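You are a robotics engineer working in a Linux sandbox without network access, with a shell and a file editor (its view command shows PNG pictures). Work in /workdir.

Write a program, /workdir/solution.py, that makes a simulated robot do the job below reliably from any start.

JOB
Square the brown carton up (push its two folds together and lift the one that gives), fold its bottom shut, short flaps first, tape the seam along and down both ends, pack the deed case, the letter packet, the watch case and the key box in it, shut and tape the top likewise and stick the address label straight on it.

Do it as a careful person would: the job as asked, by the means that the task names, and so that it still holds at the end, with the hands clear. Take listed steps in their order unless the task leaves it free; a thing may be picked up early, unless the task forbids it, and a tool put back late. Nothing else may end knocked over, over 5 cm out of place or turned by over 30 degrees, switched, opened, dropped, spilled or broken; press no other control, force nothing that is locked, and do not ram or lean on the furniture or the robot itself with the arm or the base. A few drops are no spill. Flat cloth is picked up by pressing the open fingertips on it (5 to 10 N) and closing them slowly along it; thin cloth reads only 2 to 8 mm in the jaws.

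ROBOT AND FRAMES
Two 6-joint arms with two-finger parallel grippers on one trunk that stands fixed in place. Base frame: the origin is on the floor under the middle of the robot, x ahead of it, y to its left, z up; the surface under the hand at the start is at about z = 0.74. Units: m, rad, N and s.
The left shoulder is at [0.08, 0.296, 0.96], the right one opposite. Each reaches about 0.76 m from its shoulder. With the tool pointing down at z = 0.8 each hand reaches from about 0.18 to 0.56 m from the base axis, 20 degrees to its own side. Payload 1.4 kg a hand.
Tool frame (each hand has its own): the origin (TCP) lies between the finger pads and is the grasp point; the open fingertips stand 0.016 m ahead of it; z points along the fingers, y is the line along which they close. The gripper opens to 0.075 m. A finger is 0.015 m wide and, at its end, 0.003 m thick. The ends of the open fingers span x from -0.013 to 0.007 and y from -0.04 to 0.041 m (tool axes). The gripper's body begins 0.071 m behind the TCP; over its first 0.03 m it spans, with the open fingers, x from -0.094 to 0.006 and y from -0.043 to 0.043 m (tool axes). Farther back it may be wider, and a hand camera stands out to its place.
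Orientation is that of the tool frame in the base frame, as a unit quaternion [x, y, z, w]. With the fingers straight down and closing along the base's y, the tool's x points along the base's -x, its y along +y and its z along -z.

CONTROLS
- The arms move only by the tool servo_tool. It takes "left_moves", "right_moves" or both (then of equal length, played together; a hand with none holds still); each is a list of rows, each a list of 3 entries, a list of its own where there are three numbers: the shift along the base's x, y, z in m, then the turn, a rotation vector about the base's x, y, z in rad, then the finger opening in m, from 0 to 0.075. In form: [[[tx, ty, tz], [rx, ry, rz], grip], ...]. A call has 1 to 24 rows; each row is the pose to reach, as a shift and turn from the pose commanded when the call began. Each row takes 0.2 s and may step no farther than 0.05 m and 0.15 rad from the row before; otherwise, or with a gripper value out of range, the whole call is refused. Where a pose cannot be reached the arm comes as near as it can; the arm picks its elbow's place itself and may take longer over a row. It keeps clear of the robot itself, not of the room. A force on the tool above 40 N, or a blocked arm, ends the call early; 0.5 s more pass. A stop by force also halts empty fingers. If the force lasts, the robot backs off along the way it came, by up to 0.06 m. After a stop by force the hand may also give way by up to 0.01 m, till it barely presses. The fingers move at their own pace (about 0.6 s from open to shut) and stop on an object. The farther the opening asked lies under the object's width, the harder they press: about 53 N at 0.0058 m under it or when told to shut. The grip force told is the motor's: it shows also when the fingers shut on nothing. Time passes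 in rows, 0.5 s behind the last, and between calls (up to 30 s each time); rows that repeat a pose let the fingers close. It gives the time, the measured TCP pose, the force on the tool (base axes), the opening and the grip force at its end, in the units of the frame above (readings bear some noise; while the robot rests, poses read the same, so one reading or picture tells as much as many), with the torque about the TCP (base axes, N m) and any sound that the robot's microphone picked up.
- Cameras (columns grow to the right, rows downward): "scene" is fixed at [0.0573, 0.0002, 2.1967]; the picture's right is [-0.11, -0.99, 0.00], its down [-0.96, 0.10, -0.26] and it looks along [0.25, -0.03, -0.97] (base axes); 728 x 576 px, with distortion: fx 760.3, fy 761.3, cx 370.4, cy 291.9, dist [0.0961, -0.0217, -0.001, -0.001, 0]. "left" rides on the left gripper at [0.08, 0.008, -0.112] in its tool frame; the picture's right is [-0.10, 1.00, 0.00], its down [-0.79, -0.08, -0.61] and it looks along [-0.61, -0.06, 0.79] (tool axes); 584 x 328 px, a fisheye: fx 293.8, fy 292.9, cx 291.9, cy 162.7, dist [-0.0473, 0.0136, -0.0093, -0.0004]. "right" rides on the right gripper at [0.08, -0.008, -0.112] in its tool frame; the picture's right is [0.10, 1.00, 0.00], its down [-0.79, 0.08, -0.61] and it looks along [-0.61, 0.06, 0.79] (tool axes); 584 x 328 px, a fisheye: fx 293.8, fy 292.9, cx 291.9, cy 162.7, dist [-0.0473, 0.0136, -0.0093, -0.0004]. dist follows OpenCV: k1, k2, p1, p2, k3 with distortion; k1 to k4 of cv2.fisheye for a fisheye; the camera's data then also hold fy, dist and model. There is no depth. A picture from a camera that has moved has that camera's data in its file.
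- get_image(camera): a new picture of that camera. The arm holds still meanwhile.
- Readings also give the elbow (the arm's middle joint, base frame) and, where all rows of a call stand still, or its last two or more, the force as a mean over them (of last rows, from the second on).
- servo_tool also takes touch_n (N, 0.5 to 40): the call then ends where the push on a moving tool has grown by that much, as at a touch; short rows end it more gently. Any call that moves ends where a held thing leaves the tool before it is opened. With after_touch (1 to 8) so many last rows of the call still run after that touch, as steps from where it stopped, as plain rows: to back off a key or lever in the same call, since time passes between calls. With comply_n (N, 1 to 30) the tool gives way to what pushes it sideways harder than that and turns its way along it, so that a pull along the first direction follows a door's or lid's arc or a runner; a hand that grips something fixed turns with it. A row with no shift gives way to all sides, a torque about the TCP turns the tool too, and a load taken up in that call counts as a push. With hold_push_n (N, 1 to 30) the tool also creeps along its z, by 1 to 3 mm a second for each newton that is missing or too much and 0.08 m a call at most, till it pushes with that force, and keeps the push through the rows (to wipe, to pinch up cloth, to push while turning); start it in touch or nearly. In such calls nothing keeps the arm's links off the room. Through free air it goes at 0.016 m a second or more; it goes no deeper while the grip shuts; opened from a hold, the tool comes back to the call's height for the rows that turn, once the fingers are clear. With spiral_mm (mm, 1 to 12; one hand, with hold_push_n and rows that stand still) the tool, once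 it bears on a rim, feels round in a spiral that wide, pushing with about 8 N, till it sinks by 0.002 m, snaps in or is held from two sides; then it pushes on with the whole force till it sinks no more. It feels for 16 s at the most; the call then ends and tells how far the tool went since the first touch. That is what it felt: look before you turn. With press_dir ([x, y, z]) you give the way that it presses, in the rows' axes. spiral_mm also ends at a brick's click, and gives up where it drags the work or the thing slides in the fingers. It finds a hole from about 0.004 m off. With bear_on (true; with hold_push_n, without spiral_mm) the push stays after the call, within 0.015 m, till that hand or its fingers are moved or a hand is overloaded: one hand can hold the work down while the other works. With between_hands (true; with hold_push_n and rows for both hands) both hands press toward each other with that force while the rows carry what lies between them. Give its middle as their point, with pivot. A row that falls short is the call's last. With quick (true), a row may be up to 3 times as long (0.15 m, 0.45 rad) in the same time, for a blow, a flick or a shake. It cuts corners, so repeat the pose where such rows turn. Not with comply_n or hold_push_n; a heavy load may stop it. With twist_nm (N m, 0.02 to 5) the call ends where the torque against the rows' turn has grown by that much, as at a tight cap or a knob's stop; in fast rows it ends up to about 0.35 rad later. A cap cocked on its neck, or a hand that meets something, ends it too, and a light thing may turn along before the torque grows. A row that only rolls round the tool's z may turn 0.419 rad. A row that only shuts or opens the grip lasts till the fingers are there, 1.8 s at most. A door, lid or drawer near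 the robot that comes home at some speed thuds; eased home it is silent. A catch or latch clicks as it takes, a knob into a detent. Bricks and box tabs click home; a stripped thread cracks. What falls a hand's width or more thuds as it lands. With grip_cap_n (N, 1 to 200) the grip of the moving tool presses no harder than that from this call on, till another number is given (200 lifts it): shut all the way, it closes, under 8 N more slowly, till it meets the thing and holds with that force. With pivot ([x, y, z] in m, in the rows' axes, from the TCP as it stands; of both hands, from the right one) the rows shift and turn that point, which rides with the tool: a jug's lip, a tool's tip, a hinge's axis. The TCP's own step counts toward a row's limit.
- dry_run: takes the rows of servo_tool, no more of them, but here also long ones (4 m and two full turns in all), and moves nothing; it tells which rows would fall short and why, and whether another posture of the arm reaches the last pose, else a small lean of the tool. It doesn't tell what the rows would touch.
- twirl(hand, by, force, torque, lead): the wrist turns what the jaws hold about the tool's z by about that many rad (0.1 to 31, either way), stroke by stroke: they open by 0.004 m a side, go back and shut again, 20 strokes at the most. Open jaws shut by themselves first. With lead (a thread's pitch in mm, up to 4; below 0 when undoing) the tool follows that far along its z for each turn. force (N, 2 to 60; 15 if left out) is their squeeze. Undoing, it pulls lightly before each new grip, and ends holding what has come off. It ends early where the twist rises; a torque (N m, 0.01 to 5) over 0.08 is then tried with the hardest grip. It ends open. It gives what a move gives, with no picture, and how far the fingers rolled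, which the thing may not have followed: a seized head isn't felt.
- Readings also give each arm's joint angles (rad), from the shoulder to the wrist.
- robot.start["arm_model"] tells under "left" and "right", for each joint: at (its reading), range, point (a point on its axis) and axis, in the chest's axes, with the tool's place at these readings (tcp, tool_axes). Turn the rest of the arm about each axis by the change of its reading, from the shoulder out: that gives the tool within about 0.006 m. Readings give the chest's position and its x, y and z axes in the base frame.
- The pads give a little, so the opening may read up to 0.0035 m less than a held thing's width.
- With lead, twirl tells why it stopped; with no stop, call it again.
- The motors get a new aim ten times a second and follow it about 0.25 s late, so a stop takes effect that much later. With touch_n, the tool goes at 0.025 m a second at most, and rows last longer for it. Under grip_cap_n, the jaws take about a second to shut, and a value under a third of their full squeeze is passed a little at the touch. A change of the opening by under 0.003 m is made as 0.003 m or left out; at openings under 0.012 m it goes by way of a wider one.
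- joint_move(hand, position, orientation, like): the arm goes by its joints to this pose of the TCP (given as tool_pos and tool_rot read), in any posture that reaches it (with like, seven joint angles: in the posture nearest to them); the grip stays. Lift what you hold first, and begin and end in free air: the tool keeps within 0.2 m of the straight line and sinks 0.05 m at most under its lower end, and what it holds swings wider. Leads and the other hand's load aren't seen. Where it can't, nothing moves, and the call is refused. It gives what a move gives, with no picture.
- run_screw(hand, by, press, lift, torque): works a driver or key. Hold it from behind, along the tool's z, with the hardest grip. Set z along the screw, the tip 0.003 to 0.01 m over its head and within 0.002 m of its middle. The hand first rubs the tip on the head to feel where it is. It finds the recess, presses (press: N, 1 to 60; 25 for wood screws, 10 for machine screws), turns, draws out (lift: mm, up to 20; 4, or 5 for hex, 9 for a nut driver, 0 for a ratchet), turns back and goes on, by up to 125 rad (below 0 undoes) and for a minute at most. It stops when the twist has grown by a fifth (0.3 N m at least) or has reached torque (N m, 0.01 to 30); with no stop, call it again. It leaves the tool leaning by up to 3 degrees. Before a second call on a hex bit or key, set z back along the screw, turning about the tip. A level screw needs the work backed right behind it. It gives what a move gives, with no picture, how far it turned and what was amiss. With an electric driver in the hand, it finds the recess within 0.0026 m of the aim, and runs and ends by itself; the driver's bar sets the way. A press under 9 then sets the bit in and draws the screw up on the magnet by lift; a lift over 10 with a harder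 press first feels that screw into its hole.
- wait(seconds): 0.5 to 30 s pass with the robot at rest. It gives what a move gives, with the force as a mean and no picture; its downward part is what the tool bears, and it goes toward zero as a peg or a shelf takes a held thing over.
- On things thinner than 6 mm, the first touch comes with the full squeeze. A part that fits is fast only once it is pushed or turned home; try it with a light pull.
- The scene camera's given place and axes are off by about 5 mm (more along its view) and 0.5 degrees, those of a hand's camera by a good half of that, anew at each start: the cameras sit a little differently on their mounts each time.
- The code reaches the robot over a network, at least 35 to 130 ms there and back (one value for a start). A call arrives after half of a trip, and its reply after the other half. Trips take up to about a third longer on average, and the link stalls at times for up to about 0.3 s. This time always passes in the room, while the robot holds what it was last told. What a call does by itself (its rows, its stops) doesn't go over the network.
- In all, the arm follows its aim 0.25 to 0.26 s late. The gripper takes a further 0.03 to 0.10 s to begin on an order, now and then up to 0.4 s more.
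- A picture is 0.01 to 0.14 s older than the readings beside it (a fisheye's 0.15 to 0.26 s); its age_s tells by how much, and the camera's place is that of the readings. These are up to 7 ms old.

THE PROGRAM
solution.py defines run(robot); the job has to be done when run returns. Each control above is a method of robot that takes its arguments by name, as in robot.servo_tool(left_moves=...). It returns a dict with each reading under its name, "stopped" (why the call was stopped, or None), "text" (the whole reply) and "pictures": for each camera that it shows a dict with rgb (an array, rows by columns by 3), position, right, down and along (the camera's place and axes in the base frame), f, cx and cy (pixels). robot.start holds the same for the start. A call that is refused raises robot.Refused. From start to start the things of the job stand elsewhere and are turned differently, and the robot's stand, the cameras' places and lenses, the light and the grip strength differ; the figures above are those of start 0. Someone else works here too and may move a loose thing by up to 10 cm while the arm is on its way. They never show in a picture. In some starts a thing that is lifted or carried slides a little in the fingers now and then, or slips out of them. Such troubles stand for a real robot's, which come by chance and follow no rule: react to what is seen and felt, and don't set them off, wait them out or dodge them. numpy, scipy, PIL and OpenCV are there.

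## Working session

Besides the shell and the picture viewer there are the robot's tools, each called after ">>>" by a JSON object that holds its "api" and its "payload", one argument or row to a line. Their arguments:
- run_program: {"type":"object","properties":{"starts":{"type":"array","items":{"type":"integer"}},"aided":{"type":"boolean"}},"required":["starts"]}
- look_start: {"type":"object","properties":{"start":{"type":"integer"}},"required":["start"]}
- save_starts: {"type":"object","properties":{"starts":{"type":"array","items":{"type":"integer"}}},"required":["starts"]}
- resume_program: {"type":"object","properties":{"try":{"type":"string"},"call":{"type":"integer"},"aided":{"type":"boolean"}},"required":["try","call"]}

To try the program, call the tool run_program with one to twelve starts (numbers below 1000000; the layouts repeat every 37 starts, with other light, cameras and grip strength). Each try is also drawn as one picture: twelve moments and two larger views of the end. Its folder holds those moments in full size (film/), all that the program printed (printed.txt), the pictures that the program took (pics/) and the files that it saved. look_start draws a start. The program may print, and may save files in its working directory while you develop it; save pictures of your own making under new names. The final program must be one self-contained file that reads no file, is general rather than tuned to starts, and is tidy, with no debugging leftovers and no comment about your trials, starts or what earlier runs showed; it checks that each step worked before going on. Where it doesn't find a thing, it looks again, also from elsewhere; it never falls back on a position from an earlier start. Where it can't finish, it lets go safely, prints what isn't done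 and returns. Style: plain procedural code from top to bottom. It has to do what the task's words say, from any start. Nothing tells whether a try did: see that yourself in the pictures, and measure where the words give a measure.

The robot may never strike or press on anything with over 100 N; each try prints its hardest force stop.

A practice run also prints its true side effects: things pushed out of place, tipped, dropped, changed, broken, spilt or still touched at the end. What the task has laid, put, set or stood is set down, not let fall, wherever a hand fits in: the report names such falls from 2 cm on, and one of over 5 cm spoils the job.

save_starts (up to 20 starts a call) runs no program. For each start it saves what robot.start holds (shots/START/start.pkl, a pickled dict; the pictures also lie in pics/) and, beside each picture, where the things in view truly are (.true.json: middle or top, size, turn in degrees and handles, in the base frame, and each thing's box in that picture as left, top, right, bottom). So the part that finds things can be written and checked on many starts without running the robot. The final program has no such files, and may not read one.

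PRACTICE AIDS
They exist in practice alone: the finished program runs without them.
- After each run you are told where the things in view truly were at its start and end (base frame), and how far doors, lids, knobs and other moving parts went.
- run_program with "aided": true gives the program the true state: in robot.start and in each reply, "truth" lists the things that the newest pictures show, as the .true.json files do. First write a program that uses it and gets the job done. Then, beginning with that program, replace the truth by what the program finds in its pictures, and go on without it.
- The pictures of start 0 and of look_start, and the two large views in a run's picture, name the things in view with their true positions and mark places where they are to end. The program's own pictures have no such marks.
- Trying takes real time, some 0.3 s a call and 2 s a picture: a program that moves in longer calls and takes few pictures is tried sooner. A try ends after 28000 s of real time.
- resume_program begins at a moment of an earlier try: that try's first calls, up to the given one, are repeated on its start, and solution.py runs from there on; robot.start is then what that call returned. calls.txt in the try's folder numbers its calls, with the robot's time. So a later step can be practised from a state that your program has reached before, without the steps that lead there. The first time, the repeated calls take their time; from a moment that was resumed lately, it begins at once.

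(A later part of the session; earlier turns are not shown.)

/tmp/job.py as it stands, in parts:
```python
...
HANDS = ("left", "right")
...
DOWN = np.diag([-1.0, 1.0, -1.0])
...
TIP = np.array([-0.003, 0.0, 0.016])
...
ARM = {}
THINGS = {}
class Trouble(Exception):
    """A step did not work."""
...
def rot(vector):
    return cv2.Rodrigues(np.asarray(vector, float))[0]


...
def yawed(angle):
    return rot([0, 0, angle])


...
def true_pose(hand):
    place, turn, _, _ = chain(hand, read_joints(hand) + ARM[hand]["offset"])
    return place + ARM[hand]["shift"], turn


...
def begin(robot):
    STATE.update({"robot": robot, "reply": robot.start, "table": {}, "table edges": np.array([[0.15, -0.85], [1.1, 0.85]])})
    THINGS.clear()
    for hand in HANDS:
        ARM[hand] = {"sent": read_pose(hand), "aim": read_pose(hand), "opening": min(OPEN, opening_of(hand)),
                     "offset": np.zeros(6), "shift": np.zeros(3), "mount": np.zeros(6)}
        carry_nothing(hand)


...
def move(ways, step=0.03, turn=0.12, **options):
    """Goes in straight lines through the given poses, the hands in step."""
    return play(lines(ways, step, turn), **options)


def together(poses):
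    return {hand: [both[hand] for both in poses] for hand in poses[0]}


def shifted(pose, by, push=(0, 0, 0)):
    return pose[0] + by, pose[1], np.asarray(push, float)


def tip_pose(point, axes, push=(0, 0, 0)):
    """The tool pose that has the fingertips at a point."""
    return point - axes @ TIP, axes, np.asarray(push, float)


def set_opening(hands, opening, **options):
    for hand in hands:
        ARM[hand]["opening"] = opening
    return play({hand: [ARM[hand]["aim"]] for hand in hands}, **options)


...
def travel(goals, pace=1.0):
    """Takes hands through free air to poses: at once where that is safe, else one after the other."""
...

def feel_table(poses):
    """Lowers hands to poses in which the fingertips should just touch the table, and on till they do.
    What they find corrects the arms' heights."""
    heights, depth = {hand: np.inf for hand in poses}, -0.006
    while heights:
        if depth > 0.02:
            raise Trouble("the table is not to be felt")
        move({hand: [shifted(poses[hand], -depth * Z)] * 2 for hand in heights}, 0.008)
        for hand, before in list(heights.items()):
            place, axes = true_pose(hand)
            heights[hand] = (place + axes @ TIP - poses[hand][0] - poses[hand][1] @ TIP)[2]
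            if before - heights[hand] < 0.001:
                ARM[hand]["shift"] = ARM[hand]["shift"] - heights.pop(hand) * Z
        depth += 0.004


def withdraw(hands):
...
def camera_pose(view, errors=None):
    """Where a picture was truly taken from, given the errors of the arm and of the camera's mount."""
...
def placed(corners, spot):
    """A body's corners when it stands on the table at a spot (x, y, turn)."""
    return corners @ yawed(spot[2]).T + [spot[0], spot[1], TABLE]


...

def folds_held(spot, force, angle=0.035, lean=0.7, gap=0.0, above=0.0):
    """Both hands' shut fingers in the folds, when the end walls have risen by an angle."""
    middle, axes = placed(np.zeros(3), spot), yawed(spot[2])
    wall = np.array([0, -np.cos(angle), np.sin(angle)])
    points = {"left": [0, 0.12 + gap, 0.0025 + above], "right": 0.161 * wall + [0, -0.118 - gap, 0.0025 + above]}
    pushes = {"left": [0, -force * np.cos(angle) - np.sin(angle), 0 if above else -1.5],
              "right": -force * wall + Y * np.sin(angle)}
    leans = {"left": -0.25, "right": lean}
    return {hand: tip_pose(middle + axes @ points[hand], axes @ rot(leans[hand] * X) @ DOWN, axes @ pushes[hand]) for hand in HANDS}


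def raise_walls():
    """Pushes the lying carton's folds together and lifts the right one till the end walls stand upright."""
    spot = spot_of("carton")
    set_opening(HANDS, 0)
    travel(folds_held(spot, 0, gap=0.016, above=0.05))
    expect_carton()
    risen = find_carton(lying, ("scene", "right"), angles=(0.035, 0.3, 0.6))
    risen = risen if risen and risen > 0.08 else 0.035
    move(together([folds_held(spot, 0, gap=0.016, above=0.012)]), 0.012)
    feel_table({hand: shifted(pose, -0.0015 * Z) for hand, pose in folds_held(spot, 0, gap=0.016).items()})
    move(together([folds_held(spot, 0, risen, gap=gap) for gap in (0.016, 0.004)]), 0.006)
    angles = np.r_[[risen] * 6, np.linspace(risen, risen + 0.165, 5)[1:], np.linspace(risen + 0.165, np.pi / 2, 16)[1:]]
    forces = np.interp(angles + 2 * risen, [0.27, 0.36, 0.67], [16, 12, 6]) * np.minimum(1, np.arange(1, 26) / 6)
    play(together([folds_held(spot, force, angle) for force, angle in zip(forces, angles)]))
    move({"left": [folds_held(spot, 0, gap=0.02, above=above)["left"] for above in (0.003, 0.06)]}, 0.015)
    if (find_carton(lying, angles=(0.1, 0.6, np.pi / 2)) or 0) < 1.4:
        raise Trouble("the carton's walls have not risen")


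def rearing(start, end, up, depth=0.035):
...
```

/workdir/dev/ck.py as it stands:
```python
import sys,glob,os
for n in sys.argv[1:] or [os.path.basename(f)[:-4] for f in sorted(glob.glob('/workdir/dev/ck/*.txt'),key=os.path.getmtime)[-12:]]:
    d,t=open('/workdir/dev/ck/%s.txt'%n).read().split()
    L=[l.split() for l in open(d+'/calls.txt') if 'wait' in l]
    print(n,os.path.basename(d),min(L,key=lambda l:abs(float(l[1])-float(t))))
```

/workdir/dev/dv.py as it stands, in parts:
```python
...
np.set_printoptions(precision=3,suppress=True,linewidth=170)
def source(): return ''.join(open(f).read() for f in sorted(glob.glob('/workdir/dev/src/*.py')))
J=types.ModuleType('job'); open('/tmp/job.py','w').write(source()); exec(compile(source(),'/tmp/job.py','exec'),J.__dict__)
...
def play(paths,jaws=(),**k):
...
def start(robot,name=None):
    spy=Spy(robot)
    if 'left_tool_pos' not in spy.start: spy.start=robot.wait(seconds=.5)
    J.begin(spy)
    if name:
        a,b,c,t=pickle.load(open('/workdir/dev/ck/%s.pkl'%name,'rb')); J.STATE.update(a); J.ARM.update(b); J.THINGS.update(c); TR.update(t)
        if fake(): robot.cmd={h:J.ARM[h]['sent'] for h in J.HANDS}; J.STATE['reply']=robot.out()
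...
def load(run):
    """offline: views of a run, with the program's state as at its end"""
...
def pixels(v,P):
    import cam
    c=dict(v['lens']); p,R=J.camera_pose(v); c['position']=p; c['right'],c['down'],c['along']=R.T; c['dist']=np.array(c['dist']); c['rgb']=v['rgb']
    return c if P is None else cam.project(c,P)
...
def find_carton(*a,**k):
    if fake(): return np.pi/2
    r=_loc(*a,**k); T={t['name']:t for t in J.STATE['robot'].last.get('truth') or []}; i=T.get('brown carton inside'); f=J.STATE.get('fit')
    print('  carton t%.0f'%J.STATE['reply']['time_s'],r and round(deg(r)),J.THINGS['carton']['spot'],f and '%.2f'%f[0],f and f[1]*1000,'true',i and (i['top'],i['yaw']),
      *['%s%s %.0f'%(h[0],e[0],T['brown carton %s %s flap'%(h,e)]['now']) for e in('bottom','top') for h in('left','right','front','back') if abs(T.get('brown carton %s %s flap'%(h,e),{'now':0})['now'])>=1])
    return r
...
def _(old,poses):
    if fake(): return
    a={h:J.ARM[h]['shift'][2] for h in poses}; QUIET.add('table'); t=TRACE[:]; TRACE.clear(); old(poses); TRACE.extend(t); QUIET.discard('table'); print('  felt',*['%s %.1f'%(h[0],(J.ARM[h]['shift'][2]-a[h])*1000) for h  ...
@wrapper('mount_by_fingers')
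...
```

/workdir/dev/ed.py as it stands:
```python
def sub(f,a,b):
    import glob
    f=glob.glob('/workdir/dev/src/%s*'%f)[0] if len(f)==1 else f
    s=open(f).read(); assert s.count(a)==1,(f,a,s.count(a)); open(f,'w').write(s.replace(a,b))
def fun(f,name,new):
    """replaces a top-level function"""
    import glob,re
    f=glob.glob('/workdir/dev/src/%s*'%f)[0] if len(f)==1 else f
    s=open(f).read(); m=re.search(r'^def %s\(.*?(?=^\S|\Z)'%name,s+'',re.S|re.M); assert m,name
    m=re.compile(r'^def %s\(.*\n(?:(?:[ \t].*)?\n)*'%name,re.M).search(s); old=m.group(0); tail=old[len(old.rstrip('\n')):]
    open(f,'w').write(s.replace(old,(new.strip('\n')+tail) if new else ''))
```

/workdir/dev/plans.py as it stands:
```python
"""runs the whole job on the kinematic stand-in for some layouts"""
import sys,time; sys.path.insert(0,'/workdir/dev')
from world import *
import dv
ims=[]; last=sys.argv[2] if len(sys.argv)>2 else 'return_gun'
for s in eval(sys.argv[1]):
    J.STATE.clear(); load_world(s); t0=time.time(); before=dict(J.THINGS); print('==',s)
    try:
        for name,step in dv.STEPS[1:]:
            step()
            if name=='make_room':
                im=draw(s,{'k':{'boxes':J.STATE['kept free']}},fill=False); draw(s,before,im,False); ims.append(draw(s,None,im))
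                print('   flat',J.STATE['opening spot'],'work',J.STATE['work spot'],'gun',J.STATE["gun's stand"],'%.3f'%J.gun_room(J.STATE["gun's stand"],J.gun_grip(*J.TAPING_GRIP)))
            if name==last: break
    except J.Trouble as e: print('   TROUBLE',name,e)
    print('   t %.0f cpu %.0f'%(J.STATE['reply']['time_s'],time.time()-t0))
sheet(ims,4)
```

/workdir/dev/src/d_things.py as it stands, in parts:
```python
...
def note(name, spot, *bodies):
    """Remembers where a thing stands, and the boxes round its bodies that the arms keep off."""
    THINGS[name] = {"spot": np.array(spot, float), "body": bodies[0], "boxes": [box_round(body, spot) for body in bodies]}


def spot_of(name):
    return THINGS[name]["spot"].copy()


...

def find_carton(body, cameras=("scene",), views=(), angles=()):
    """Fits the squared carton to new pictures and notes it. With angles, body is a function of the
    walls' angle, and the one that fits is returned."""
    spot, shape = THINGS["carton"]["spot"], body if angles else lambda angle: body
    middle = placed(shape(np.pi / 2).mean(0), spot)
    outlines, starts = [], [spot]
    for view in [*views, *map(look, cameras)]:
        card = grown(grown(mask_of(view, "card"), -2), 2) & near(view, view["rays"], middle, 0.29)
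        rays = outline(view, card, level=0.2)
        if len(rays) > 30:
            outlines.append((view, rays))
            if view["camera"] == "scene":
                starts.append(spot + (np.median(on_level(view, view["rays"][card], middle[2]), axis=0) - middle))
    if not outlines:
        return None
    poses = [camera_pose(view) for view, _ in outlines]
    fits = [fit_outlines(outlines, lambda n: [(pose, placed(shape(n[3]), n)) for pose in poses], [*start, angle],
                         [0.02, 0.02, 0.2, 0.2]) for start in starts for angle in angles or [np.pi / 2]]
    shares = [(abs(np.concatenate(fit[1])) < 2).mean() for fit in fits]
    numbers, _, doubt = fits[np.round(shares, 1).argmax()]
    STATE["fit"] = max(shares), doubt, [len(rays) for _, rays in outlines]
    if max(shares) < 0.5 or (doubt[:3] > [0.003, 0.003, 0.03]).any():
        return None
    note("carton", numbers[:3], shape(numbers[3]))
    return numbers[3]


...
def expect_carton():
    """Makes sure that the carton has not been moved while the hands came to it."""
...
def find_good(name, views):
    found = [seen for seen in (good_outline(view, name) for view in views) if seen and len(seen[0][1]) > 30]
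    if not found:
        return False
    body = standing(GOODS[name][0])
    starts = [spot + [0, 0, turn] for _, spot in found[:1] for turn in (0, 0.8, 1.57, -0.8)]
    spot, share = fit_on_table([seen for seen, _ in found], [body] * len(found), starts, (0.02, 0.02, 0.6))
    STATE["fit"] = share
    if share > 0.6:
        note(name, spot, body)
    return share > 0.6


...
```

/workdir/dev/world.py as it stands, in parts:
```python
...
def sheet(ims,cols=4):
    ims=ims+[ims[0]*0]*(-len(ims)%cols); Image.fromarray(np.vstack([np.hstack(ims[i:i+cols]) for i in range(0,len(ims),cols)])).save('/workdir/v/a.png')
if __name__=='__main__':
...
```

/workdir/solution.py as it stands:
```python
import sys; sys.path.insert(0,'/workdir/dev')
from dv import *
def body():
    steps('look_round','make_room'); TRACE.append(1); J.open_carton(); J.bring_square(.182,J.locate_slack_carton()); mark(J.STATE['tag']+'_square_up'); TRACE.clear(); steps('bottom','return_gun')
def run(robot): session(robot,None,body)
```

```bash
cd /workdir && cat > /tmp/e.py <<'EOF'
import sys; sys.path.insert(0,'/workdir/dev')
from ed import *
sub('e','''    move(together([folds_held(spot, 0, gap=0.016, above=0.012)]), 0.012)
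    feel_table({hand: shifted(pose, -0.0015 * Z) for hand, pose in folds_held(spot, 0, gap=0.016).items()})
''','''    feel_table(folds_held(spot, 0, 0, gap=0.016, above=-0.0015))
''')
EOF
python /tmp/e.py
cat > dev/show.py <<'EOF'
"""show.py run 'filter on v' what : draws outlines and fits"""
import sys; sys.path.insert(0,'/workdir/dev')
from dv import *
import dv,cv2
from PIL import Image
def dots(v,rays,im,col,k):
    p,A=J.camera_pose(v)
    for q in pixels(v,p+rays@A.T): cv2.circle(im,(int((q[0]+.5)*k),int((q[1]+.5)*k)),1,col,-1)
def picture(v,fn,k=2,size=(330,260)):
    """runs fn, and draws the last outline fit that it makes on view v"""
    got=[]; old=J.fit_outlines
    def spy(o,m,*a,**kw):
        r=old(o,m,*a,**kw); got.append(((abs(np.concatenate(r[1]))<1.5).mean(),o,m(r[0]),r)); return r
    J.fit_outlines=spy
    try: res=fn()
    except J.Trouble as e: res=e
    J.fit_outlines=old; im=cv2.resize(v['rgb'],None,fx=k,fy=k); c=np.array(im.shape[1::-1])//2
    if got:
        sh,o,m,r=max(got,key=lambda g:g[0])
        for (w,rays),(pose,corners),miss in zip(o,m,r[1]):
            if w is not v: continue
            dots(v,rays[abs(miss)<1.5],im,(0,255,0),k); dots(v,rays[abs(miss)>=1.5],im,(255,0,0),k); q=((pixels(v,corners)[:,:2]+.5)*k).astype(np.int32)
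            for x in q: cv2.circle(im,x,2,(0,0,255),-1)
            c=q.mean(0).astype(int)
    if size: im=np.array(Image.fromarray(im).crop((c[0]-size[0]//2,c[1]-size[1]//2,c[0]+size[0]//2,c[1]+size[1]//2)))
    cv2.putText(im,'%.0f %.2f'%(v['t'],sh if got else -1),(3,15),0,.5,(255,255,0),1); return im,res
def save(ims,cols=4):
    h,w=np.max([i.shape[:2] for i in ims],0); ims=[np.pad(i,((0,h-i.shape[0]),(0,w-i.shape[1]),(0,0))) for i in ims]; cols=min(cols,len(ims))
    ims=ims+[ims[0]*0]*(-len(ims)%cols); Image.fromarray(np.vstack([np.hstack(ims[i:i+cols]) for i in range(0,len(ims),cols)])).save('/workdir/v/a.png')
EOF
cat > /tmp/t.py <<'EOF'
import sys; sys.path.insert(0,'/workdir/dev')
from show import *
V,_=load('085_start0'); V=[v for v in V if v['t']>81][:3]
save([picture(v,lambda:J.find_good('letter packet',[v]),4 if v['camera']=='scene' else 1.5,(440,400))[0] for v in V])
EOF
python /tmp/t.py
```

```text
(no output)
```

View /workdir/v/a.png

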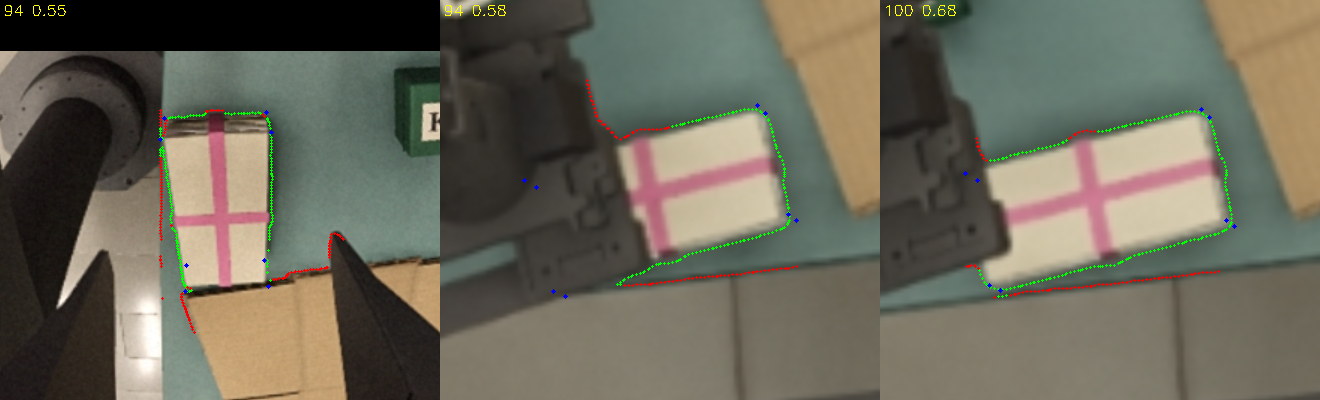

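```bash
cd /workdir && cat > /tmp/e.py <<'EOF'
import sys; sys.path.insert(0,'/workdir/dev')
from ed import *
sub('d','''    if share > 0.6:
        note(name, spot, body)
    return share > 0.6
''','''    if share < (0.42 if name == "letter packet" else 0.6):
        return False
    note(name, spot, body)
    return True
''')
EOF
python /tmp/e.py
```

```text
(no output)
```

>>> {"api": "run_program", "payload": {
  "starts": [36,0,22],
  "aided": true
}}

```text
start 36: the program ran to its end; ended at 162 s after 108 calls; force stops 0; side effects: cp carton right is still touched; cp carton back is still touched; cp carton left top is still touched; picture: runs/086_start36/film.png
truly, at the start (base frame, m): deed case middle [0.474, -0.37, 0.758], turned -39.0 degrees; brown carton inside top [0.39, 0.174, 0.823], turned -100.0 degrees; letter packet middle [0.293, 0.429, 0.752], turned -104.0 degrees; watch case middle [0.303, 0.592, 0.756], turned 78.0 degrees; key box middle [0.4, 0.414, 0.753], turned -67.0 degrees; address label middle [0.579, 0.429, 0.815], turned -61.0 degrees; brown carton back bottom flap middle [0.315, 0.026, 0.751], turned to 0.0 degrees (shut 90.0, open 0.0); brown carton right bottom flap middle [0.312, -0.015, 0.745], turned to -0.0 degrees (shut 90.0, open 0.0); brown carton back wall middle [0.405, 0.009, 0.751], turned to 178.0 degrees (shut 90.0, open 0.0); brown carton front bottom flap middle [0.344, 0.183, 0.742], turned to 0.0 degrees (shut 90.0, open 0.0); brown carton left bottom flap middle [0.355, 0.222, 0.748], turned to 0.0 degrees (shut 90.0, open 0.0); brown carton back top flap middle [0.495, -0.007, 0.751], turned to 0.0 degrees (shut 90.0, open 0.0); brown carton left wall middle [0.441, 0.206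, 0.748], turned to 2.0 degrees (shut 90.0, open 0.0); brown carton front top flap middle [0.524, 0.15, 0.742], turned to 0.0 degrees (shut 90.0, open 0.0); brown carton left top flap middle [0.527, 0.19, 0.748], turned to 0.0 degrees (shut 90.0, open 0.0); red tape gun middle [0.508, -0.207, 0.769], turned -5.0 degrees
truly, at the end (base frame, m): brown carton middle [0.427, 0.085, 0.749], turned -92.0 degrees; deed case middle [0.474, -0.37, 0.758], turned -39.0 degrees; brown carton inside top [0.382, 0.081, 0.831], turned -92.0 degrees; letter packet middle [0.293, 0.429, 0.752], turned -104.0 degrees; watch case middle [0.303, 0.592, 0.756], turned 78.0 degrees; key box middle [0.4, 0.414, 0.753], turned -67.0 degrees; address label middle [0.579, 0.429, 0.815], turned -61.0 degrees; brown carton left wall middle [0.431, 0.221, 0.837], turned to 104.1 degrees (shut 90.0, open 0.0); brown carton left bottom flap middle [0.344, 0.224, 0.837], turned to 0.2 degrees (shut 90.0, open 0.0); brown carton right wall middle [0.423, -0.022, 0.823], turned to 104.1 degrees (shut 90.0, open 0.0); brown carton left top flap middle [0.519, 0.217, 0.837], turned to 1.7 degrees (shut 90.0, open 0.0); brown carton right top flap middle [0.511, -0.025, 0.822], turned to -0.0 degrees (shut 90.0, open 0.0); brown carton right bottom flap middle [0.336, -0.019, 0.822], turned to -0.0 degrees (shut 90.0, open 0.0); brown carton back wall middle [0.428, 0.114, 0.91], turned to 75.9 degrees (shut 90.0, open 0.0); brown carton back top flap middle [0.519, 0.111, 0.91], turned to 0.0 degrees (shut 90.0, open 0.0); brown carton back bottom flap middle [0.337, 0.117, 0.91], turned to 0.4 degrees (shut 90.0, open 0.0)
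truly, parts that move: brown carton back bottom flap turns from 90 (shut) to 0 (open) degrees: 0 at the start, 0 to 0.4 on the way, 0.4 at the end; brown carton right bottom flap turns from 90 (shut) to 0 (open) degrees: -0 at the start, -0 to -0 on the way, -0 at the end; brown carton back wall turns from 90 (shut) to 0 (open) degrees: 178 at the start, 75.9 to 178 on the way, 75.9 at the end; brown carton front bottom flap turns from 90 (shut) to 0 (open) degrees: 0 at the start, 0 to 0.1 on the way, 0.1 at the end; brown carton left bottom flap turns from 90 (shut) to 0 (open) degrees: 0 at the start, 0 to 0.2 on the way, 0.2 at the end; brown carton back top flap turns from 90 (shut) to 0 (open) degrees: 0 at the start, 0 to 0 on the way, 0 at the end; brown carton left wall turns from 90 (shut) to 0 (open) degrees: 2 at the start, 2 to 104.1 on the way, 104.1 at the end; brown carton front top flap turns from 90 (shut) to 0 (open) degrees: 0 at the start, 0 to 0 on the way, 0 at the end
FAILED t162 Trouble("the carton's walls have not risen") body:4 open_carton:1098 raise_walls:1028

start 0: the program ran to its end; ended at 177 s after 122 calls; force stops 1, the hardest at 48 N; side effects: cp carton back is still touched; cp carton left top is still touched; cp carton left is still touched; picture: runs/086_start0/film.png
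truly, at the start (base frame, m): brown carton middle [0.411, 0.104, 0.742], turned -74.0 degrees; deed case middle [0.387, -0.517, 0.758], turned -169.0 degrees; brown carton inside top [0.368, 0.092, 0.823], turned -74.0 degrees; letter packet middle [0.272, 0.271, 0.752], turned -82.0 degrees; watch case middle [0.51, 0.415, 0.756], turned 96.0 degrees; key box middle [0.396, 0.359, 0.753], turned 18.0 degrees; address label middle [0.615, 0.321, 0.815], turned -112.0 degrees; brown carton back bottom flap middle [0.367, -0.075, 0.751], turned to 0.0 degrees (shut 90.0, open 0.0); brown carton front bottom flap middle [0.323, 0.079, 0.742], turned to 0.0 degrees (shut 90.0, open 0.0); brown carton left bottom flap middle [0.315, 0.118, 0.748], turned to 0.0 degrees (shut 90.0, open 0.0); brown carton back wall middle [0.454, -0.05, 0.751], turned to 178.0 degrees (shut 90.0, open 0.0); brown carton left wall middle [0.4, 0.142, 0.748], turned to 2.0 degrees (shut 90.0, open 0.0); brown carton left top flap middle [0.484, 0.166, 0.748], turned to 0.0 degrees (shut 90.0, open 0.0); brown carton front top flap middle [0.498, 0.129, 0.742], turned to 0.0 degrees (shut 90.0, open 0.0); brown carton back top flap middle [0.542, -0.025, 0.751], turned to 0.0 degrees (shut 90.0, open 0.0); red tape gun middle [0.458, -0.267, 0.769], turned 2.0 degrees
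truly, at the end (base frame, m): brown carton middle [0.391, 0.103, 0.828], turned -81.0 degrees; deed case middle [0.387, -0.517, 0.758], turned -169.0 degrees; letter packet middle [0.284, 0.356, 0.752], turned -80.0 degrees; watch case middle [0.51, 0.415, 0.756], turned 96.0 degrees; key box middle [0.396, 0.359, 0.753], turned 18.0 degrees; address label middle [0.615, 0.321, 0.815], turned -112.0 degrees; brown carton left top flap middle [0.471, 0.154, 0.983], turned to 1.4 degrees (shut 90.0, open 0.0); brown carton back wall middle [0.405, 0.012, 0.963], turned to 77.5 degrees (shut 90.0, open 0.0); brown carton left wall middle [0.385, 0.141, 0.983], turned to 102.5 degrees (shut 90.0, open 0.0); brown carton right wall middle [0.411, -0.026, 0.808], turned to 102.5 degrees (shut 90.0, open 0.0); brown carton back top flap middle [0.495, 0.026, 0.964], turned to -0.9 degrees (shut 90.0, open 0.0); brown carton back bottom flap middle [0.314, -0.001, 0.963], turned to 0.4 degrees (shut 90.0, open 0.0); brown carton right bottom flap middle [0.324, -0.039, 0.808], turned to -0.1 degrees (shut 90.0, open 0.0); brown carton front top flap middle [0.481, 0.117, 0.828], turned to 0.0 degrees (shut 90.0, open 0.0); brown carton left bottom flap middle [0.298, 0.128, 0.983], turned to 0.3 degrees (shut 90.0, open 0.0); brown carton front bottom flap middle [0.301, 0.088, 0.828], turned to 1.0 degrees (shut 90.0, open 0.0)
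truly, parts that move: brown carton back bottom flap turns from 90 (shut) to 0 (open) degrees: 0 at the start, 0 to 0.4 on the way, 0.4 at the end; brown carton front bottom flap turns from 90 (shut) to 0 (open) degrees: 0 at the start, 0 to 1 on the way, 1 at the end; brown carton left bottom flap turns from 90 (shut) to 0 (open) degrees: 0 at the start, 0 to 0.3 on the way, 0.3 at the end; brown carton back wall turns from 90 (shut) to 0 (open) degrees: 178 at the start, 77.5 to 178 on the way, 77.5 at the end; brown carton left wall turns from 90 (shut) to 0 (open) degrees: 2 at the start, 2 to 102.5 on the way, 102.5 at the end; brown carton left top flap turns from 90 (shut) to 0 (open) degrees: 0 at the start, 0 to 4.3 on the way, 1.4 at the end; brown carton front top flap turns from 90 (shut) to 0 (open) degrees: 0 at the start, 0 to 0 on the way, 0 at the end; brown carton back top flap turns from 90 (shut) to 0 (open) degrees: 0 at the start, -0.9 to 0 on the way, -0.9 at the end
FAILED t177 Trouble('stopped in row 12 (right hand): the force on the tool passed its limit at 48 N (the readings are from after the stop); the commanded pose i

start 22: the program ran to its end; ended at 169 s after 105 calls; force stops 0; side effects: cp carton right is still touched; cp carton back is still touched; cp carton left top is still touched; picture: runs/086_start22/film.png
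truly, at the start (base frame, m): deed case middle [0.419, -0.409, 0.758], turned -120.0 degrees; brown carton inside top [0.309, 0.209, 0.823], turned -75.0 degrees; letter packet middle [0.258, 0.456, 0.752], turned -100.0 degrees; watch case middle [0.403, 0.448, 0.756], turned 68.0 degrees; key box middle [0.563, 0.284, 0.753], turned 96.0 degrees; address label middle [0.506, 0.457, 0.815], turned -98.0 degrees; brown carton back bottom flap middle [0.306, 0.042, 0.751], turned to 0.0 degrees (shut 90.0, open 0.0); brown carton back wall middle [0.394, 0.066, 0.751], turned to 178.0 degrees (shut 90.0, open 0.0); brown carton front bottom flap middle [0.264, 0.196, 0.742], turned to 0.0 degrees (shut 90.0, open 0.0); brown carton left bottom flap middle [0.257, 0.236, 0.748], turned to 0.0 degrees (shut 90.0, open 0.0); brown carton left wall middle [0.341, 0.259, 0.748], turned to 2.0 degrees (shut 90.0, open 0.0); brown carton back top flap middle [0.483, 0.091, 0.751], turned to 0.0 degrees (shut 90.0, open 0.0); brown carton left top flap middle [0.425, 0.282, 0.748], turned to 0.0 degrees (shut 90.0, open 0.0); brown carton front top flap middle [0.44, 0.245, 0.742], turned to 0.0 degrees (shut 90.0, open 0.0); red tape gun middle [0.392, -0.187, 0.769], turned -7.0 degrees; label feeder middle [0.532, 0.453, 0.777], turned -98.0 degrees
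truly, at the end (base frame, m): brown carton middle [0.411, 0.081, 0.743], turned -91.0 degrees; deed case middle [0.419, -0.409, 0.758], turned -120.0 degrees; letter packet middle [0.258, 0.456, 0.752], turned -100.0 degrees; watch case middle [0.403, 0.448, 0.756], turned 68.0 degrees; key box middle [0.563, 0.284, 0.753], turned 96.0 degrees; address label middle [0.506, 0.457, 0.815], turned -98.0 degrees; brown carton left wall middle [0.413, 0.217, 0.824], turned to 100.8 degrees (shut 90.0, open 0.0); brown carton left bottom flap middle [0.326, 0.219, 0.824], turned to 0.0 degrees (shut 90.0, open 0.0); brown carton right wall middle [0.409, -0.026, 0.823], turned to 100.8 degrees (shut 90.0, open 0.0); brown carton left top flap middle [0.501, 0.214, 0.825], turned to 1.8 degrees (shut 90.0, open 0.0); brown carton right bottom flap middle [0.321, -0.025, 0.823], turned to -0.1 degrees (shut 90.0, open 0.0); brown carton right top flap middle [0.496, -0.028, 0.823], turned to -0.0 degrees (shut 90.0, open 0.0); brown carton back wall middle [0.411, 0.11, 0.904], turned to 79.2 degrees (shut 90.0, open 0.0); brown carton back bottom flap middle [0.32, 0.111, 0.904], turned to 0.4 degrees (shut 90.0, open 0.0); brown carton back top flap middle [0.503, 0.108, 0.904], turned to 0.0 degrees (shut 90.0, open 0.0); brown carton front bottom flap middle [0.319, 0.083, 0.743], turned to 0.0 degrees (shut 90.0, open 0.0)
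truly, parts that move: brown carton back bottom flap turns from 90 (shut) to 0 (open) degrees: 0 at the start, 0 to 0.4 on the way, 0.4 at the end; brown carton back wall turns from 90 (shut) to 0 (open) degrees: 178 at the start, 79.2 to 178 on the way, 79.2 at the end; brown carton front bottom flap turns from 90 (shut) to 0 (open) degrees: 0 at the start, 0 to 0 on the way, 0 at the end; brown carton left bottom flap turns from 90 (shut) to 0 (open) degrees: 0 at the start, 0 to 0 on the way, 0 at the end; brown carton left wall turns from 90 (shut) to 0 (open) degrees: 2 at the start, 2 to 100.8 on the way, 100.8 at the end; brown carton back top flap turns from 90 (shut) to 0 (open) degrees: 0 at the start, 0 to 0 on the way, 0 at the end; brown carton left top flap turns from 90 (shut) to 0 (open) degrees: 0 at the start, 0 to 5.3 on the way, 1.8 at the end; brown carton front top flap turns from 90 (shut) to 0 (open) degrees: 0 at the start, 0 to 0 on the way, 0 at the end
FAILED t168 Trouble("the carton's walls have not risen") body:4 open_carton:1098 raise_walls:1028
```

```bash
cd /workdir && for s in 36 22 0; do grep -A9 felt runs/086_start$s/log.txt | cut -c1-190; done; python - <<'EOF'
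from PIL import Image
import glob
W=Image.new('RGB',(1280,1000))
for j,s in enumerate((36,22,0)):
    f=sorted(glob.glob('/workdir/runs/086_start%d/pics/*scene.png'%s))
    for i,x in enumerate(f[-5:-2]): W.paste(Image.open(x).crop((150,60,577,393)),(i*427,j*333))
W.save('/workdir/v/a.png')
EOF
```

```text
  felt l 1.8 r 1.9
   > open_carton:1098 raise_walls:1022 l[ 0  8 -1] w0.000 r[ 0 -1  1] w0.000 t153 [0.5, 4.3, 9.4] [0.1, -0.7, -0.6] a [2.0] l[0.429, 0.15, 0.748] r[0.428, -0.09, 0.745]
   > open_carton:1098 raise_walls:1025 l[ 1 10 -1] w0.000 r[-4 -5 -2] w0.000 t160 [1.8, 10.3, 9.1] [-0.1, -3.0, 8.2] a [99.3] l[0.43, 0.22, 0.825] r[0.423, -0.024, 0.823] lt 5
   > open_carton:1098 raise_walls:1026 l[ 0  1 -3] w0.000 t162 [-0.5, 1.4, -1.2] [-0.3, -2.9, 6.0] a [104.1] l[0.431, 0.221, 0.837] r[0.423, -0.022, 0.823] lt 2
  carton t162 None [0.433 0.106 0.002] 0.89 [ 0.836  5.001  5.909 31.471] true ([0.382, 0.081, 0.831], -92.0) lt 2
FAILED t162 Trouble("the carton's walls have not risen") body:4 open_carton:1098 raise_walls:1028
end I [0.382, 0.081, 0.831] | leto 2 | lewa 104 | riwa 104
  felt l 4.5 r 1.3
   WARN {('l', 'table'): (-0.003, 0, 6)} run:5 body:4 open_carton:1098 raise_walls:1022
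   > open_carton:1098 raise_walls:1022 l[-1  9  0] w0.000 r[-1  1  1] w0.000 t159 [0.8, 6.3, 7.6] [0.0, -0.4, 0.4] a [2.0] l[0.412, 0.148, 0.748] r[0.414, -0.092, 0.745]
   > open_carton:1098 raise_walls:1025 l[1 9 1] w0.000 r[-5 -5 -1] w0.000 t166 [1.8, 9.4, 8.2] [-1.6, -3.7, 6.8] a [99.0] l[0.412, 0.216, 0.825] r[0.409, -0.028, 0.823] lt 5
   > open_carton:1098 raise_walls:1026 l[-2  1 -2] w0.000 t168 [-1.0, 1.5, -1.8] [-0.6, -2.7, 5.4] a [100.8] l[0.413, 0.217, 0.824] r[0.409, -0.026, 0.823] lt 2
  carton t168 None [0.416 0.113 0.019] 0.76 [ 1.187  4.131  8.299 26.866] true ([0.366, 0.081, 0.825], -91.0) lt 2
FAILED t168 Trouble("the carton's walls have not risen") body:4 open_carton:1098 raise_walls:1028
end C [0.411, 0.081, 0.743] yaw -91.0 tilt 1 | I [0.366, 0.081, 0.825] | leto 2 | lewa 101 | riwa 101
  felt l 5.7 r 1.8
   WARN {('l', 'table'): (-0.003, 0, 6)} run:5 body:4 open_carton:1098 raise_walls:1022
   > open_carton:1098 raise_walls:1022 l[0 8 0] w0.000 r[0 1 1] w0.000 t164 [1.2, 5.2, 7.7] [1.7, -1.2, -1.3] a [2.0] l[0.421, 0.142, 0.748] r[0.435, -0.098, 0.745]
   > open_carton:1098 raise_walls:1025 l[1 8 0] w0.000 r[-4 -5  0] w0.000 t171 [1.6, 8.2, 9.2] [-1.0, -3.2, 7.9] a [99.6] l[0.418, 0.211, 0.824] r[0.424, -0.033, 0.823] lt 4
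   > open_carton:1098 raise_walls:1026 l[-2  2 -3] w0.000 t173 [-0.9, 1.9, -2.1] [-0.8, -1.4, 6.1] a [101.5] l[0.419, 0.213, 0.824] r[0.424, -0.031, 0.823] lt 2
  carton t173 100 [0.43  0.069 0.014] 0.78 [ 0.842  1.617  8.04  12.648] true ([0.377, 0.074, 0.825], -89.0) lt 2
   > stand_up:1044 set_opening:302 l[-1 18 -4] w0.059 t174 [-1.8, 9.3, -1.2] [0.7, -7.3, 11.2] a [99.0] l[0.419, 0.21, 0.823] r[0.424, -0.034, 0.823] lt 1
   STOP t177 stopped in row 12 (right hand): the force on the tool passed its limit at 48 N (the readings are from after th
   > stand_up:1045 travel:383 l[0 0 0] w0.060 t177 [-0.9, 2.0, 0.1] [0.0, -2.0, 1.2] a [102.5] l[0.385, 0.141, 0.984] r[0.411, -0.026, 0.808] lt 1
FAILED t177 Trouble('stopped in row 12 (right hand): the force on the tool passed its limit at 48 N (the readings are from after the stop); the commanded pose is now the measured one') body:
```

View /workdir/v/a.png

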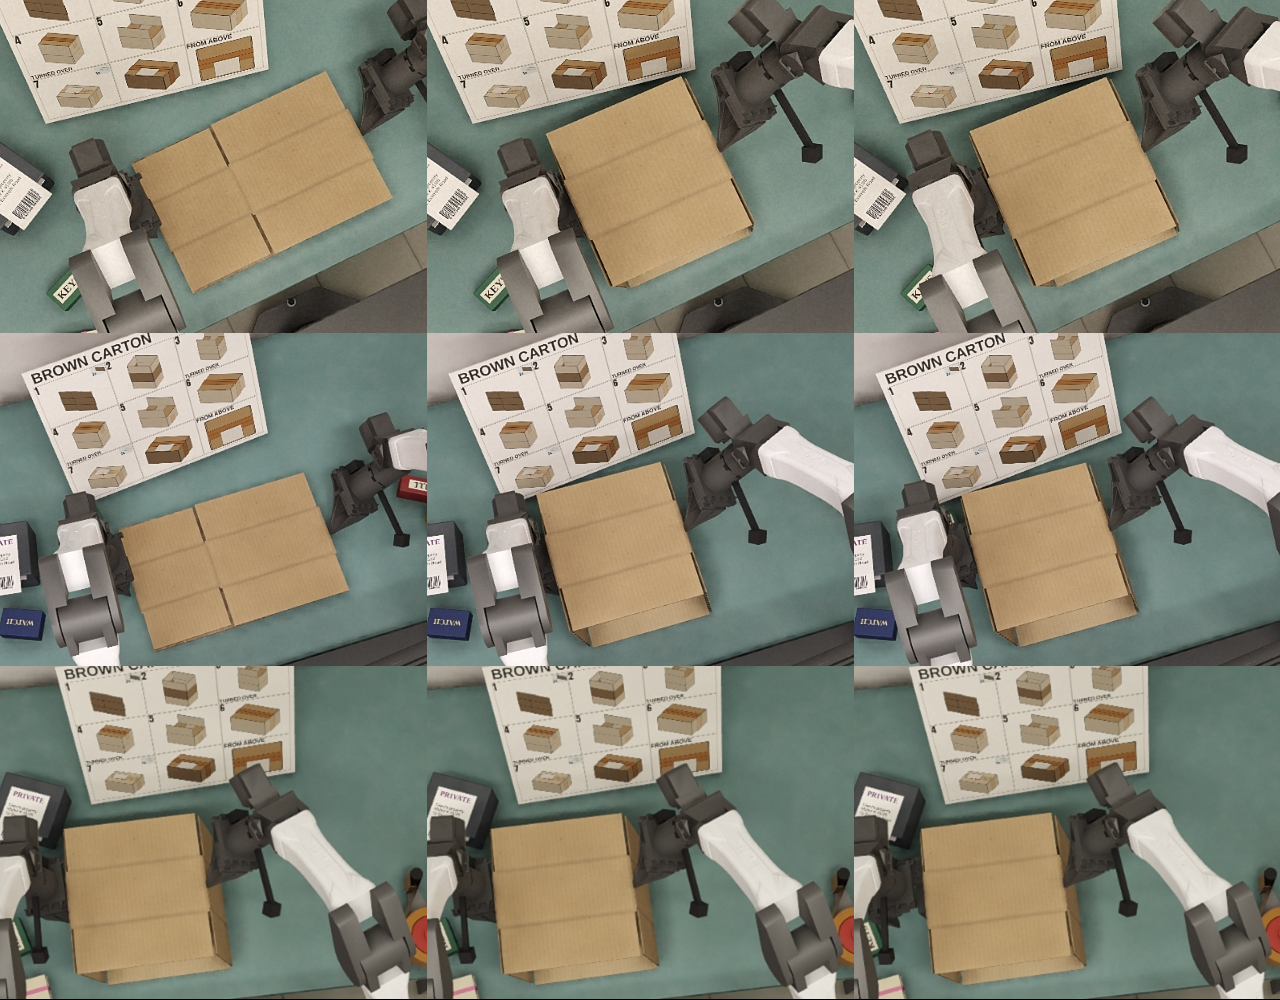

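```bash
cd /workdir && cat > /tmp/e.py <<'EOF'
import sys; sys.path.insert(0,'/workdir/dev')
from ed import *
fun('b','feel_table','''
def feel_table(poses):
    """Lowers hands to poses in which the fingertips should just touch the table, and on till they do.
    Notes for each how much higher than thought the table is."""
    heights, depth = {hand: np.inf for hand in poses}, -0.006
    while heights:
        if depth > 0.02:
            raise Trouble("the table is not to be felt")
        move({hand: [shifted(poses[hand], -depth * Z)] * 2 for hand in heights}, 0.008)
        for hand, before in list(heights.items()):
            place, axes = true_pose(hand)
            heights[hand] = (place + axes @ TIP - poses[hand][0] - poses[hand][1] @ TIP)[2]
            if before - heights[hand] < 0.001:
                ARM[hand]["felt"] += heights.pop(hand)
        depth += 0.004
''')
sub('a','"mount": np.zeros(6)}','"mount": np.zeros(6), "felt": 0.0}')
fun('e','folds_held','''
def folds_held(spot, force, angle=0.035, lean=0.7, gap=0.0, above=0.0):
    """Both hands' shut fingers in the folds, when the end walls have risen by an angle."""
    axes, wall = yawed(spot[2]), np.array([0, -np.cos(angle), np.sin(angle)])
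    points = {"left": (0.12 + gap) * Y, "right": 0.161 * wall - (0.118 + gap) * Y}
    pushes = {"left": -(force * np.cos(angle) + np.sin(angle)) * Y, "right": -force * wall + np.sin(angle) * Y}
    leans = {"left": -0.25, "right": lean}
    return {hand: tip_pose(placed(points[hand] + (0.0025 + above + ARM[hand]["felt"]) * Z, spot),
                           axes @ rot(leans[hand] * X) @ DOWN, axes @ pushes[hand]) for hand in HANDS}
''')
fun('e','raise_walls','''
def raise_walls():
    """Pushes the lying carton's folds together and lifts the right one till the end walls stand upright."""
    spot = spot_of("carton")
    set_opening(HANDS, 0)
    travel(folds_held(spot, 0, gap=0.016, above=0.05))
    expect_carton()
    risen = find_carton(lying, ("scene", "right"), angles=(0.035, 0.3, 0.6))
    risen, spot = risen if risen and risen > 0.08 else 0.035, spot_of("carton")
    feel_table(folds_held(spot, 0, 0, gap=0.016, above=-0.0015))
    move(together([folds_held(spot, 0, risen, gap=0.016, above=0.005), folds_held(spot, 0, risen, gap=0.005)]), 0.006)
    angles = np.r_[[risen] * 6, np.linspace(risen, risen + 0.165, 5)[1:], np.linspace(risen + 0.165, 1.15, 11)[1:]]
    forces = np.interp(angles + 2 * risen, [0.27, 0.36, 0.67], [16, 12, 6]) * np.minimum(1, np.arange(1, 21) / 6)
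    play(together([folds_held(spot, force, angle) for force, angle in zip(forces, angles)]))
    move({"left": [folds_held(spot, 0, gap=gap, above=above)["left"] for gap, above in ((0.012, 0.01), (0.03, 0.05), (0.08, 0.14))],
          "right": [folds_held(spot, 6, angle)["right"] for angle in (1.25, 1.4, np.pi / 2)]}, 0.02)
    if (find_carton(lying, angles=(0.1, 0.6, np.pi / 2), within=0.007) or 0) < 1.3:
        raise Trouble("the carton's walls have not risen")
''')
sub('d','def find_carton(body, cameras=("scene",), views=(), angles=()):','def find_carton(body, cameras=("scene",), views=(), angles=(), within=0.003):')
sub('d','(doubt[:3] > [0.003, 0.003, 0.03]).any()','(doubt[:3] > [within, within, 0.03]).any()')
sub('dev/dv.py',"a={h:J.ARM[h]['shift'][2] for h in poses};","")
sub('dev/dv.py',"(J.ARM[h]['shift'][2]-a[h])*1000","J.ARM[h]['felt']*1000")
sub('dev/dv.py',"J.ARM.update(b); J.THINGS.update(c); TR.update(t)","[J.ARM[h].update(b[h]) for h in b]; J.THINGS.update(c); TR.update(t)")
EOF
python /tmp/e.py; python dev/ck.py | tail -3; sed -i "s/steps('look_round','make_room'); //; s/session(robot,None/session(robot,'086_36_make_room'/" solution.py
```

```text
086_36_make_room 086_start36 ['75', '120.3', 's', 'wait']
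086_22_make_room 086_start22 ['70', '120.7', 's', 'wait']
086_0_make_room 086_start0 ['84', '130.2', 's', 'wait']
```

>>> {"api": "resume_program", "payload": {
  "try": "086_start36",
  "call": 75,
  "aided": true
}}

```text
start 36: the program crashed; ended at 120 s after 0 calls; force stops 0; side effects: none; picture: runs/087_start36/film.png
truly, at the start (base frame, m): deed case middle [0.474, -0.37, 0.758], turned -39.0 degrees; brown carton inside top [0.39, 0.174, 0.823], turned -100.0 degrees; letter packet middle [0.293, 0.429, 0.752], turned -104.0 degrees; watch case middle [0.303, 0.592, 0.756], turned 78.0 degrees; key box middle [0.4, 0.414, 0.753], turned -67.0 degrees; address label middle [0.579, 0.429, 0.815], turned -61.0 degrees; brown carton back bottom flap middle [0.315, 0.026, 0.751], turned to 0.0 degrees (shut 90.0, open 0.0); brown carton right bottom flap middle [0.312, -0.015, 0.745], turned to -0.0 degrees (shut 90.0, open 0.0); brown carton back wall middle [0.405, 0.009, 0.751], turned to 178.0 degrees (shut 90.0, open 0.0); brown carton front bottom flap middle [0.344, 0.183, 0.742], turned to 0.0 degrees (shut 90.0, open 0.0); brown carton left bottom flap middle [0.355, 0.222, 0.748], turned to 0.0 degrees (shut 90.0, open 0.0); brown carton back top flap middle [0.495, -0.007, 0.751], turned to 0.0 degrees (shut 90.0, open 0.0); brown carton left wall middle [0.441, 0.206, 0.748], turned to 2.0 degrees (shut 90.0, open 0.0); brown carton front top flap middle [0.524, 0.15, 0.742], turned to 0.0 degrees (shut 90.0, open 0.0); brown carton left top flap middle [0.527, 0.19, 0.748], turned to 0.0 degrees (shut 90.0, open 0.0); red tape gun middle [0.508, -0.207, 0.769], turned -5.0 degrees
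truly, at the end (base frame, m): deed case middle [0.474, -0.37, 0.758], turned -39.0 degrees; brown carton inside top [0.39, 0.174, 0.823], turned -100.0 degrees; letter packet middle [0.293, 0.429, 0.752], turned -104.0 degrees; watch case middle [0.303, 0.592, 0.756], turned 78.0 degrees; key box middle [0.4, 0.414, 0.753], turned -67.0 degrees; address label middle [0.579, 0.429, 0.815], turned -61.0 degrees; red tape gun middle [0.271, -0.45, 0.769], turned 29.0 degrees
truly, parts that move: brown carton back bottom flap turns from 90 (shut) to 0 (open) degrees: 0 at the start, 0 to 0 on the way, 0 at the end; brown carton right bottom flap turns from 90 (shut) to 0 (open) degrees: -0 at the start, -0 to -0 on the way, -0 at the end; brown carton back wall turns from 90 (shut) to 0 (open) degrees: 178 at the start, 178 to 178 on the way, 178 at the end; brown carton front bottom flap turns from 90 (shut) to 0 (open) degrees: 0 at the start, 0 to 0 on the way, 0 at the end; brown carton left bottom flap turns from 90 (shut) to 0 (open) degrees: 0 at the start, 0 to 0 on the way, 0 at the end; brown carton back top flap turns from 90 (shut) to 0 (open) degrees: 0 at the start, 0 to 0 on the way, 0 at the end; brown carton left wall turns from 90 (shut) to 0 (open) degrees: 2 at the start, 2 to 2 on the way, 2 at the end; brown carton front top flap turns from 90 (shut) to 0 (open) degrees: 0 at the start, 0 to 0 on the way, 0 at the end
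Traceback (most recent call last):
  File "solution.py", line 2, in <module>
    from dv import *
  File "/workdir/dev/dv.py", line 252
    QUIET.add('table'); t=TRACE[:]; TRACE.clear(); old(poses); TRACE.extend(t); QUIET.discard('table'); print('  felt',*['%s %.1f'%(h[0],J.ARM[h]['felt']*1000) for h in poses])
IndentationError: unexpected indent
```

```bash
cd /workdir && grep -A70 felt runs/087*/log.txt | cut -c1-190
```

```text
grep: runs/087*/log.txt: No such file or directory
```

```bash
cd /workdir && sed -i "s/^     QUIET.add('table')/    QUIET.add('table')/" dev/dv.py && python dev/plans.py '[36]' bottom
```

```text
== 36
   flat [0.431 0.1   0.   ] work [0.405 0.    0.   ] gun [ 0.27 -0.46  0.55] 0.035
   t 144 cpu 5
```

>>> {"api": "resume_program", "payload": {
  "try": "086_start36",
  "call": 75,
  "aided": true
}}

```text
start 36: the program ran to its end; ended at 162 s after 32 calls; force stops 0; side effects: cp carton back is still touched; cp carton left is still touched; picture: runs/088_start36/film.png
truly, at the start (base frame, m): deed case middle [0.474, -0.37, 0.758], turned -39.0 degrees; brown carton inside top [0.39, 0.174, 0.823], turned -100.0 degrees; letter packet middle [0.293, 0.429, 0.752], turned -104.0 degrees; watch case middle [0.303, 0.592, 0.756], turned 78.0 degrees; key box middle [0.4, 0.414, 0.753], turned -67.0 degrees; address label middle [0.579, 0.429, 0.815], turned -61.0 degrees; brown carton back bottom flap middle [0.315, 0.026, 0.751], turned to 0.0 degrees (shut 90.0, open 0.0); brown carton right bottom flap middle [0.312, -0.015, 0.745], turned to -0.0 degrees (shut 90.0, open 0.0); brown carton back wall middle [0.405, 0.009, 0.751], turned to 178.0 degrees (shut 90.0, open 0.0); brown carton front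 bottom flap middle [0.344, 0.183, 0.742], turned to 0.0 degrees (shut 90.0, open 0.0); brown carton left bottom flap middle [0.355, 0.222, 0.748], turned to 0.0 degrees (shut 90.0, open 0.0); brown carton back top flap middle [0.495, -0.007, 0.751], turned to 0.0 degrees (shut 90.0, open 0.0); brown carton left wall middle [0.441, 0.206, 0.748], turned to 2.0 degrees (shut 90.0, open 0.0); brown carton front top flap middle [0.524, 0.15, 0.742], turned to 0.0 degrees (shut 90.0, open 0.0); brown carton left top flap middle [0.527, 0.19, 0.748], turned to 0.0 degrees (shut 90.0, open 0.0); red tape gun middle [0.508, -0.207, 0.769], turned -5.0 degrees
truly, at the end (base frame, m): brown carton middle [0.429, 0.204, 0.825], turned -91.0 degrees; deed case middle [0.474, -0.37, 0.758], turned -39.0 degrees; letter packet middle [0.293, 0.429, 0.752], turned -104.0 degrees; watch case middle [0.303, 0.592, 0.756], turned 78.0 degrees; key box middle [0.4, 0.414, 0.753], turned -67.0 degrees; address label middle [0.579, 0.429, 0.815], turned -61.0 degrees; brown carton left wall middle [0.431, 0.257, 0.94], turned to 73.3 degrees (shut 90.0, open 0.0); brown carton right wall middle [0.426, 0.04, 0.83], turned to 73.3 degrees (shut 90.0, open 0.0); brown carton left bottom flap middle [0.344, 0.259, 0.941], turned to 0.2 degrees (shut 90.0, open 0.0); brown carton left top flap middle [0.519, 0.256, 0.94], turned to 0.0 degrees (shut 90.0, open 0.0); brown carton back wall middle [0.428, 0.093, 0.945], turned to 106.7 degrees (shut 90.0, open 0.0); brown carton right bottom flap middle [0.339, 0.042, 0.831], turned to 0.0 degrees (shut 90.0, open 0.0); brown carton back top flap middle [0.519, 0.091, 0.944], turned to 0.0 degrees (shut 90.0, open 0.0); brown carton back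 bottom flap middle [0.337, 0.095, 0.946], turned to 0.4 degrees (shut 90.0, open 0.0); brown carton front bottom flap middle [0.338, 0.206, 0.826], turned to 0.1 degrees (shut 90.0, open 0.0); brown carton front top flap middle [0.52, 0.203, 0.825], turned to 0.0 degrees (shut 90.0, open 0.0)
truly, parts that move: brown carton back bottom flap turns from 90 (shut) to 0 (open) degrees: 0 at the start, 0 to 0.4 on the way, 0.4 at the end; brown carton right bottom flap turns from 90 (shut) to 0 (open) degrees: -0 at the start, -0 to -0 on the way, 0 at the end; brown carton back wall turns from 90 (shut) to 0 (open) degrees: 178 at the start, 106.7 to 178 on the way, 106.7 at the end; brown carton front bottom flap turns from 90 (shut) to 0 (open) degrees: 0 at the start, 0 to 0.1 on the way, 0.1 at the end; brown carton left bottom flap turns from 90 (shut) to 0 (open) degrees: 0 at the start, 0 to 0.2 on the way, 0.2 at the end; brown carton back top flap turns from 90 (shut) to 0 (open) degrees: 0 at the start, 0 to 0 on the way, 0 at the end; brown carton left wall turns from 90 (shut) to 0 (open) degrees: 2 at the start, 2 to 73.3 on the way, 73.3 at the end; brown carton front top flap turns from 90 (shut) to 0 (open) degrees: 0 at the start, 0 to 0 on the way, 0 at the end
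FAILED t161 Trouble("the carton's walls have not risen") body:4 open_carton:1098 raise_walls:1028
```

```bash
cd /workdir && grep -A90 felt runs/088*/log.txt | cut -c1-190
```

```text
  felt l -1.7 r -2.4
   > open_carton:1098 raise_walls:1021 l[-1  0  0] w0.000 r[ 0 -1  3] w0.000 t154 [-1.3, 0.6, 0.7] [-0.6, -0.7, -0.1] a [2.0] l[0.43, 0.151, 0.748] r[0.427, -0.089, 0.745]
   > open_carton:1098 raise_walls:1024 l[-1  4  0] w0.000 r[ 1 -6 -1] w0.000 t158 [1.4, 4.9, 2.3] [0.9, -7.0, 8.6] a [65.2] l[0.43, 0.2, 0.818] r[0.428, -0.043, 0.815]
   > open_carton:1098 raise_walls:1025 l[ 0  4 -2] w0.000 r[  0 -10 -11] w0.000 t161 [0.0, 0.9, -1.0] [-1.2, -2.4, -2.0] a [73.3] l[0.431, 0.257, 0.94] r[0.426, 0.04, 0.83]
  carton t161 51 [ 0.442  0.201 -0.036] 0.75 [ 0.807  1.133  5.725 13.913] true ([0.385, 0.169, 0.899], -91.0)
FAILED t161 Trouble("the carton's walls have not risen") body:4 open_carton:1098 raise_walls:1028
end C [0.429, 0.204, 0.825] yaw -91.0 tilt 27 | I [0.385, 0.169, 0.899] | lewa 73 | riwa 73
```

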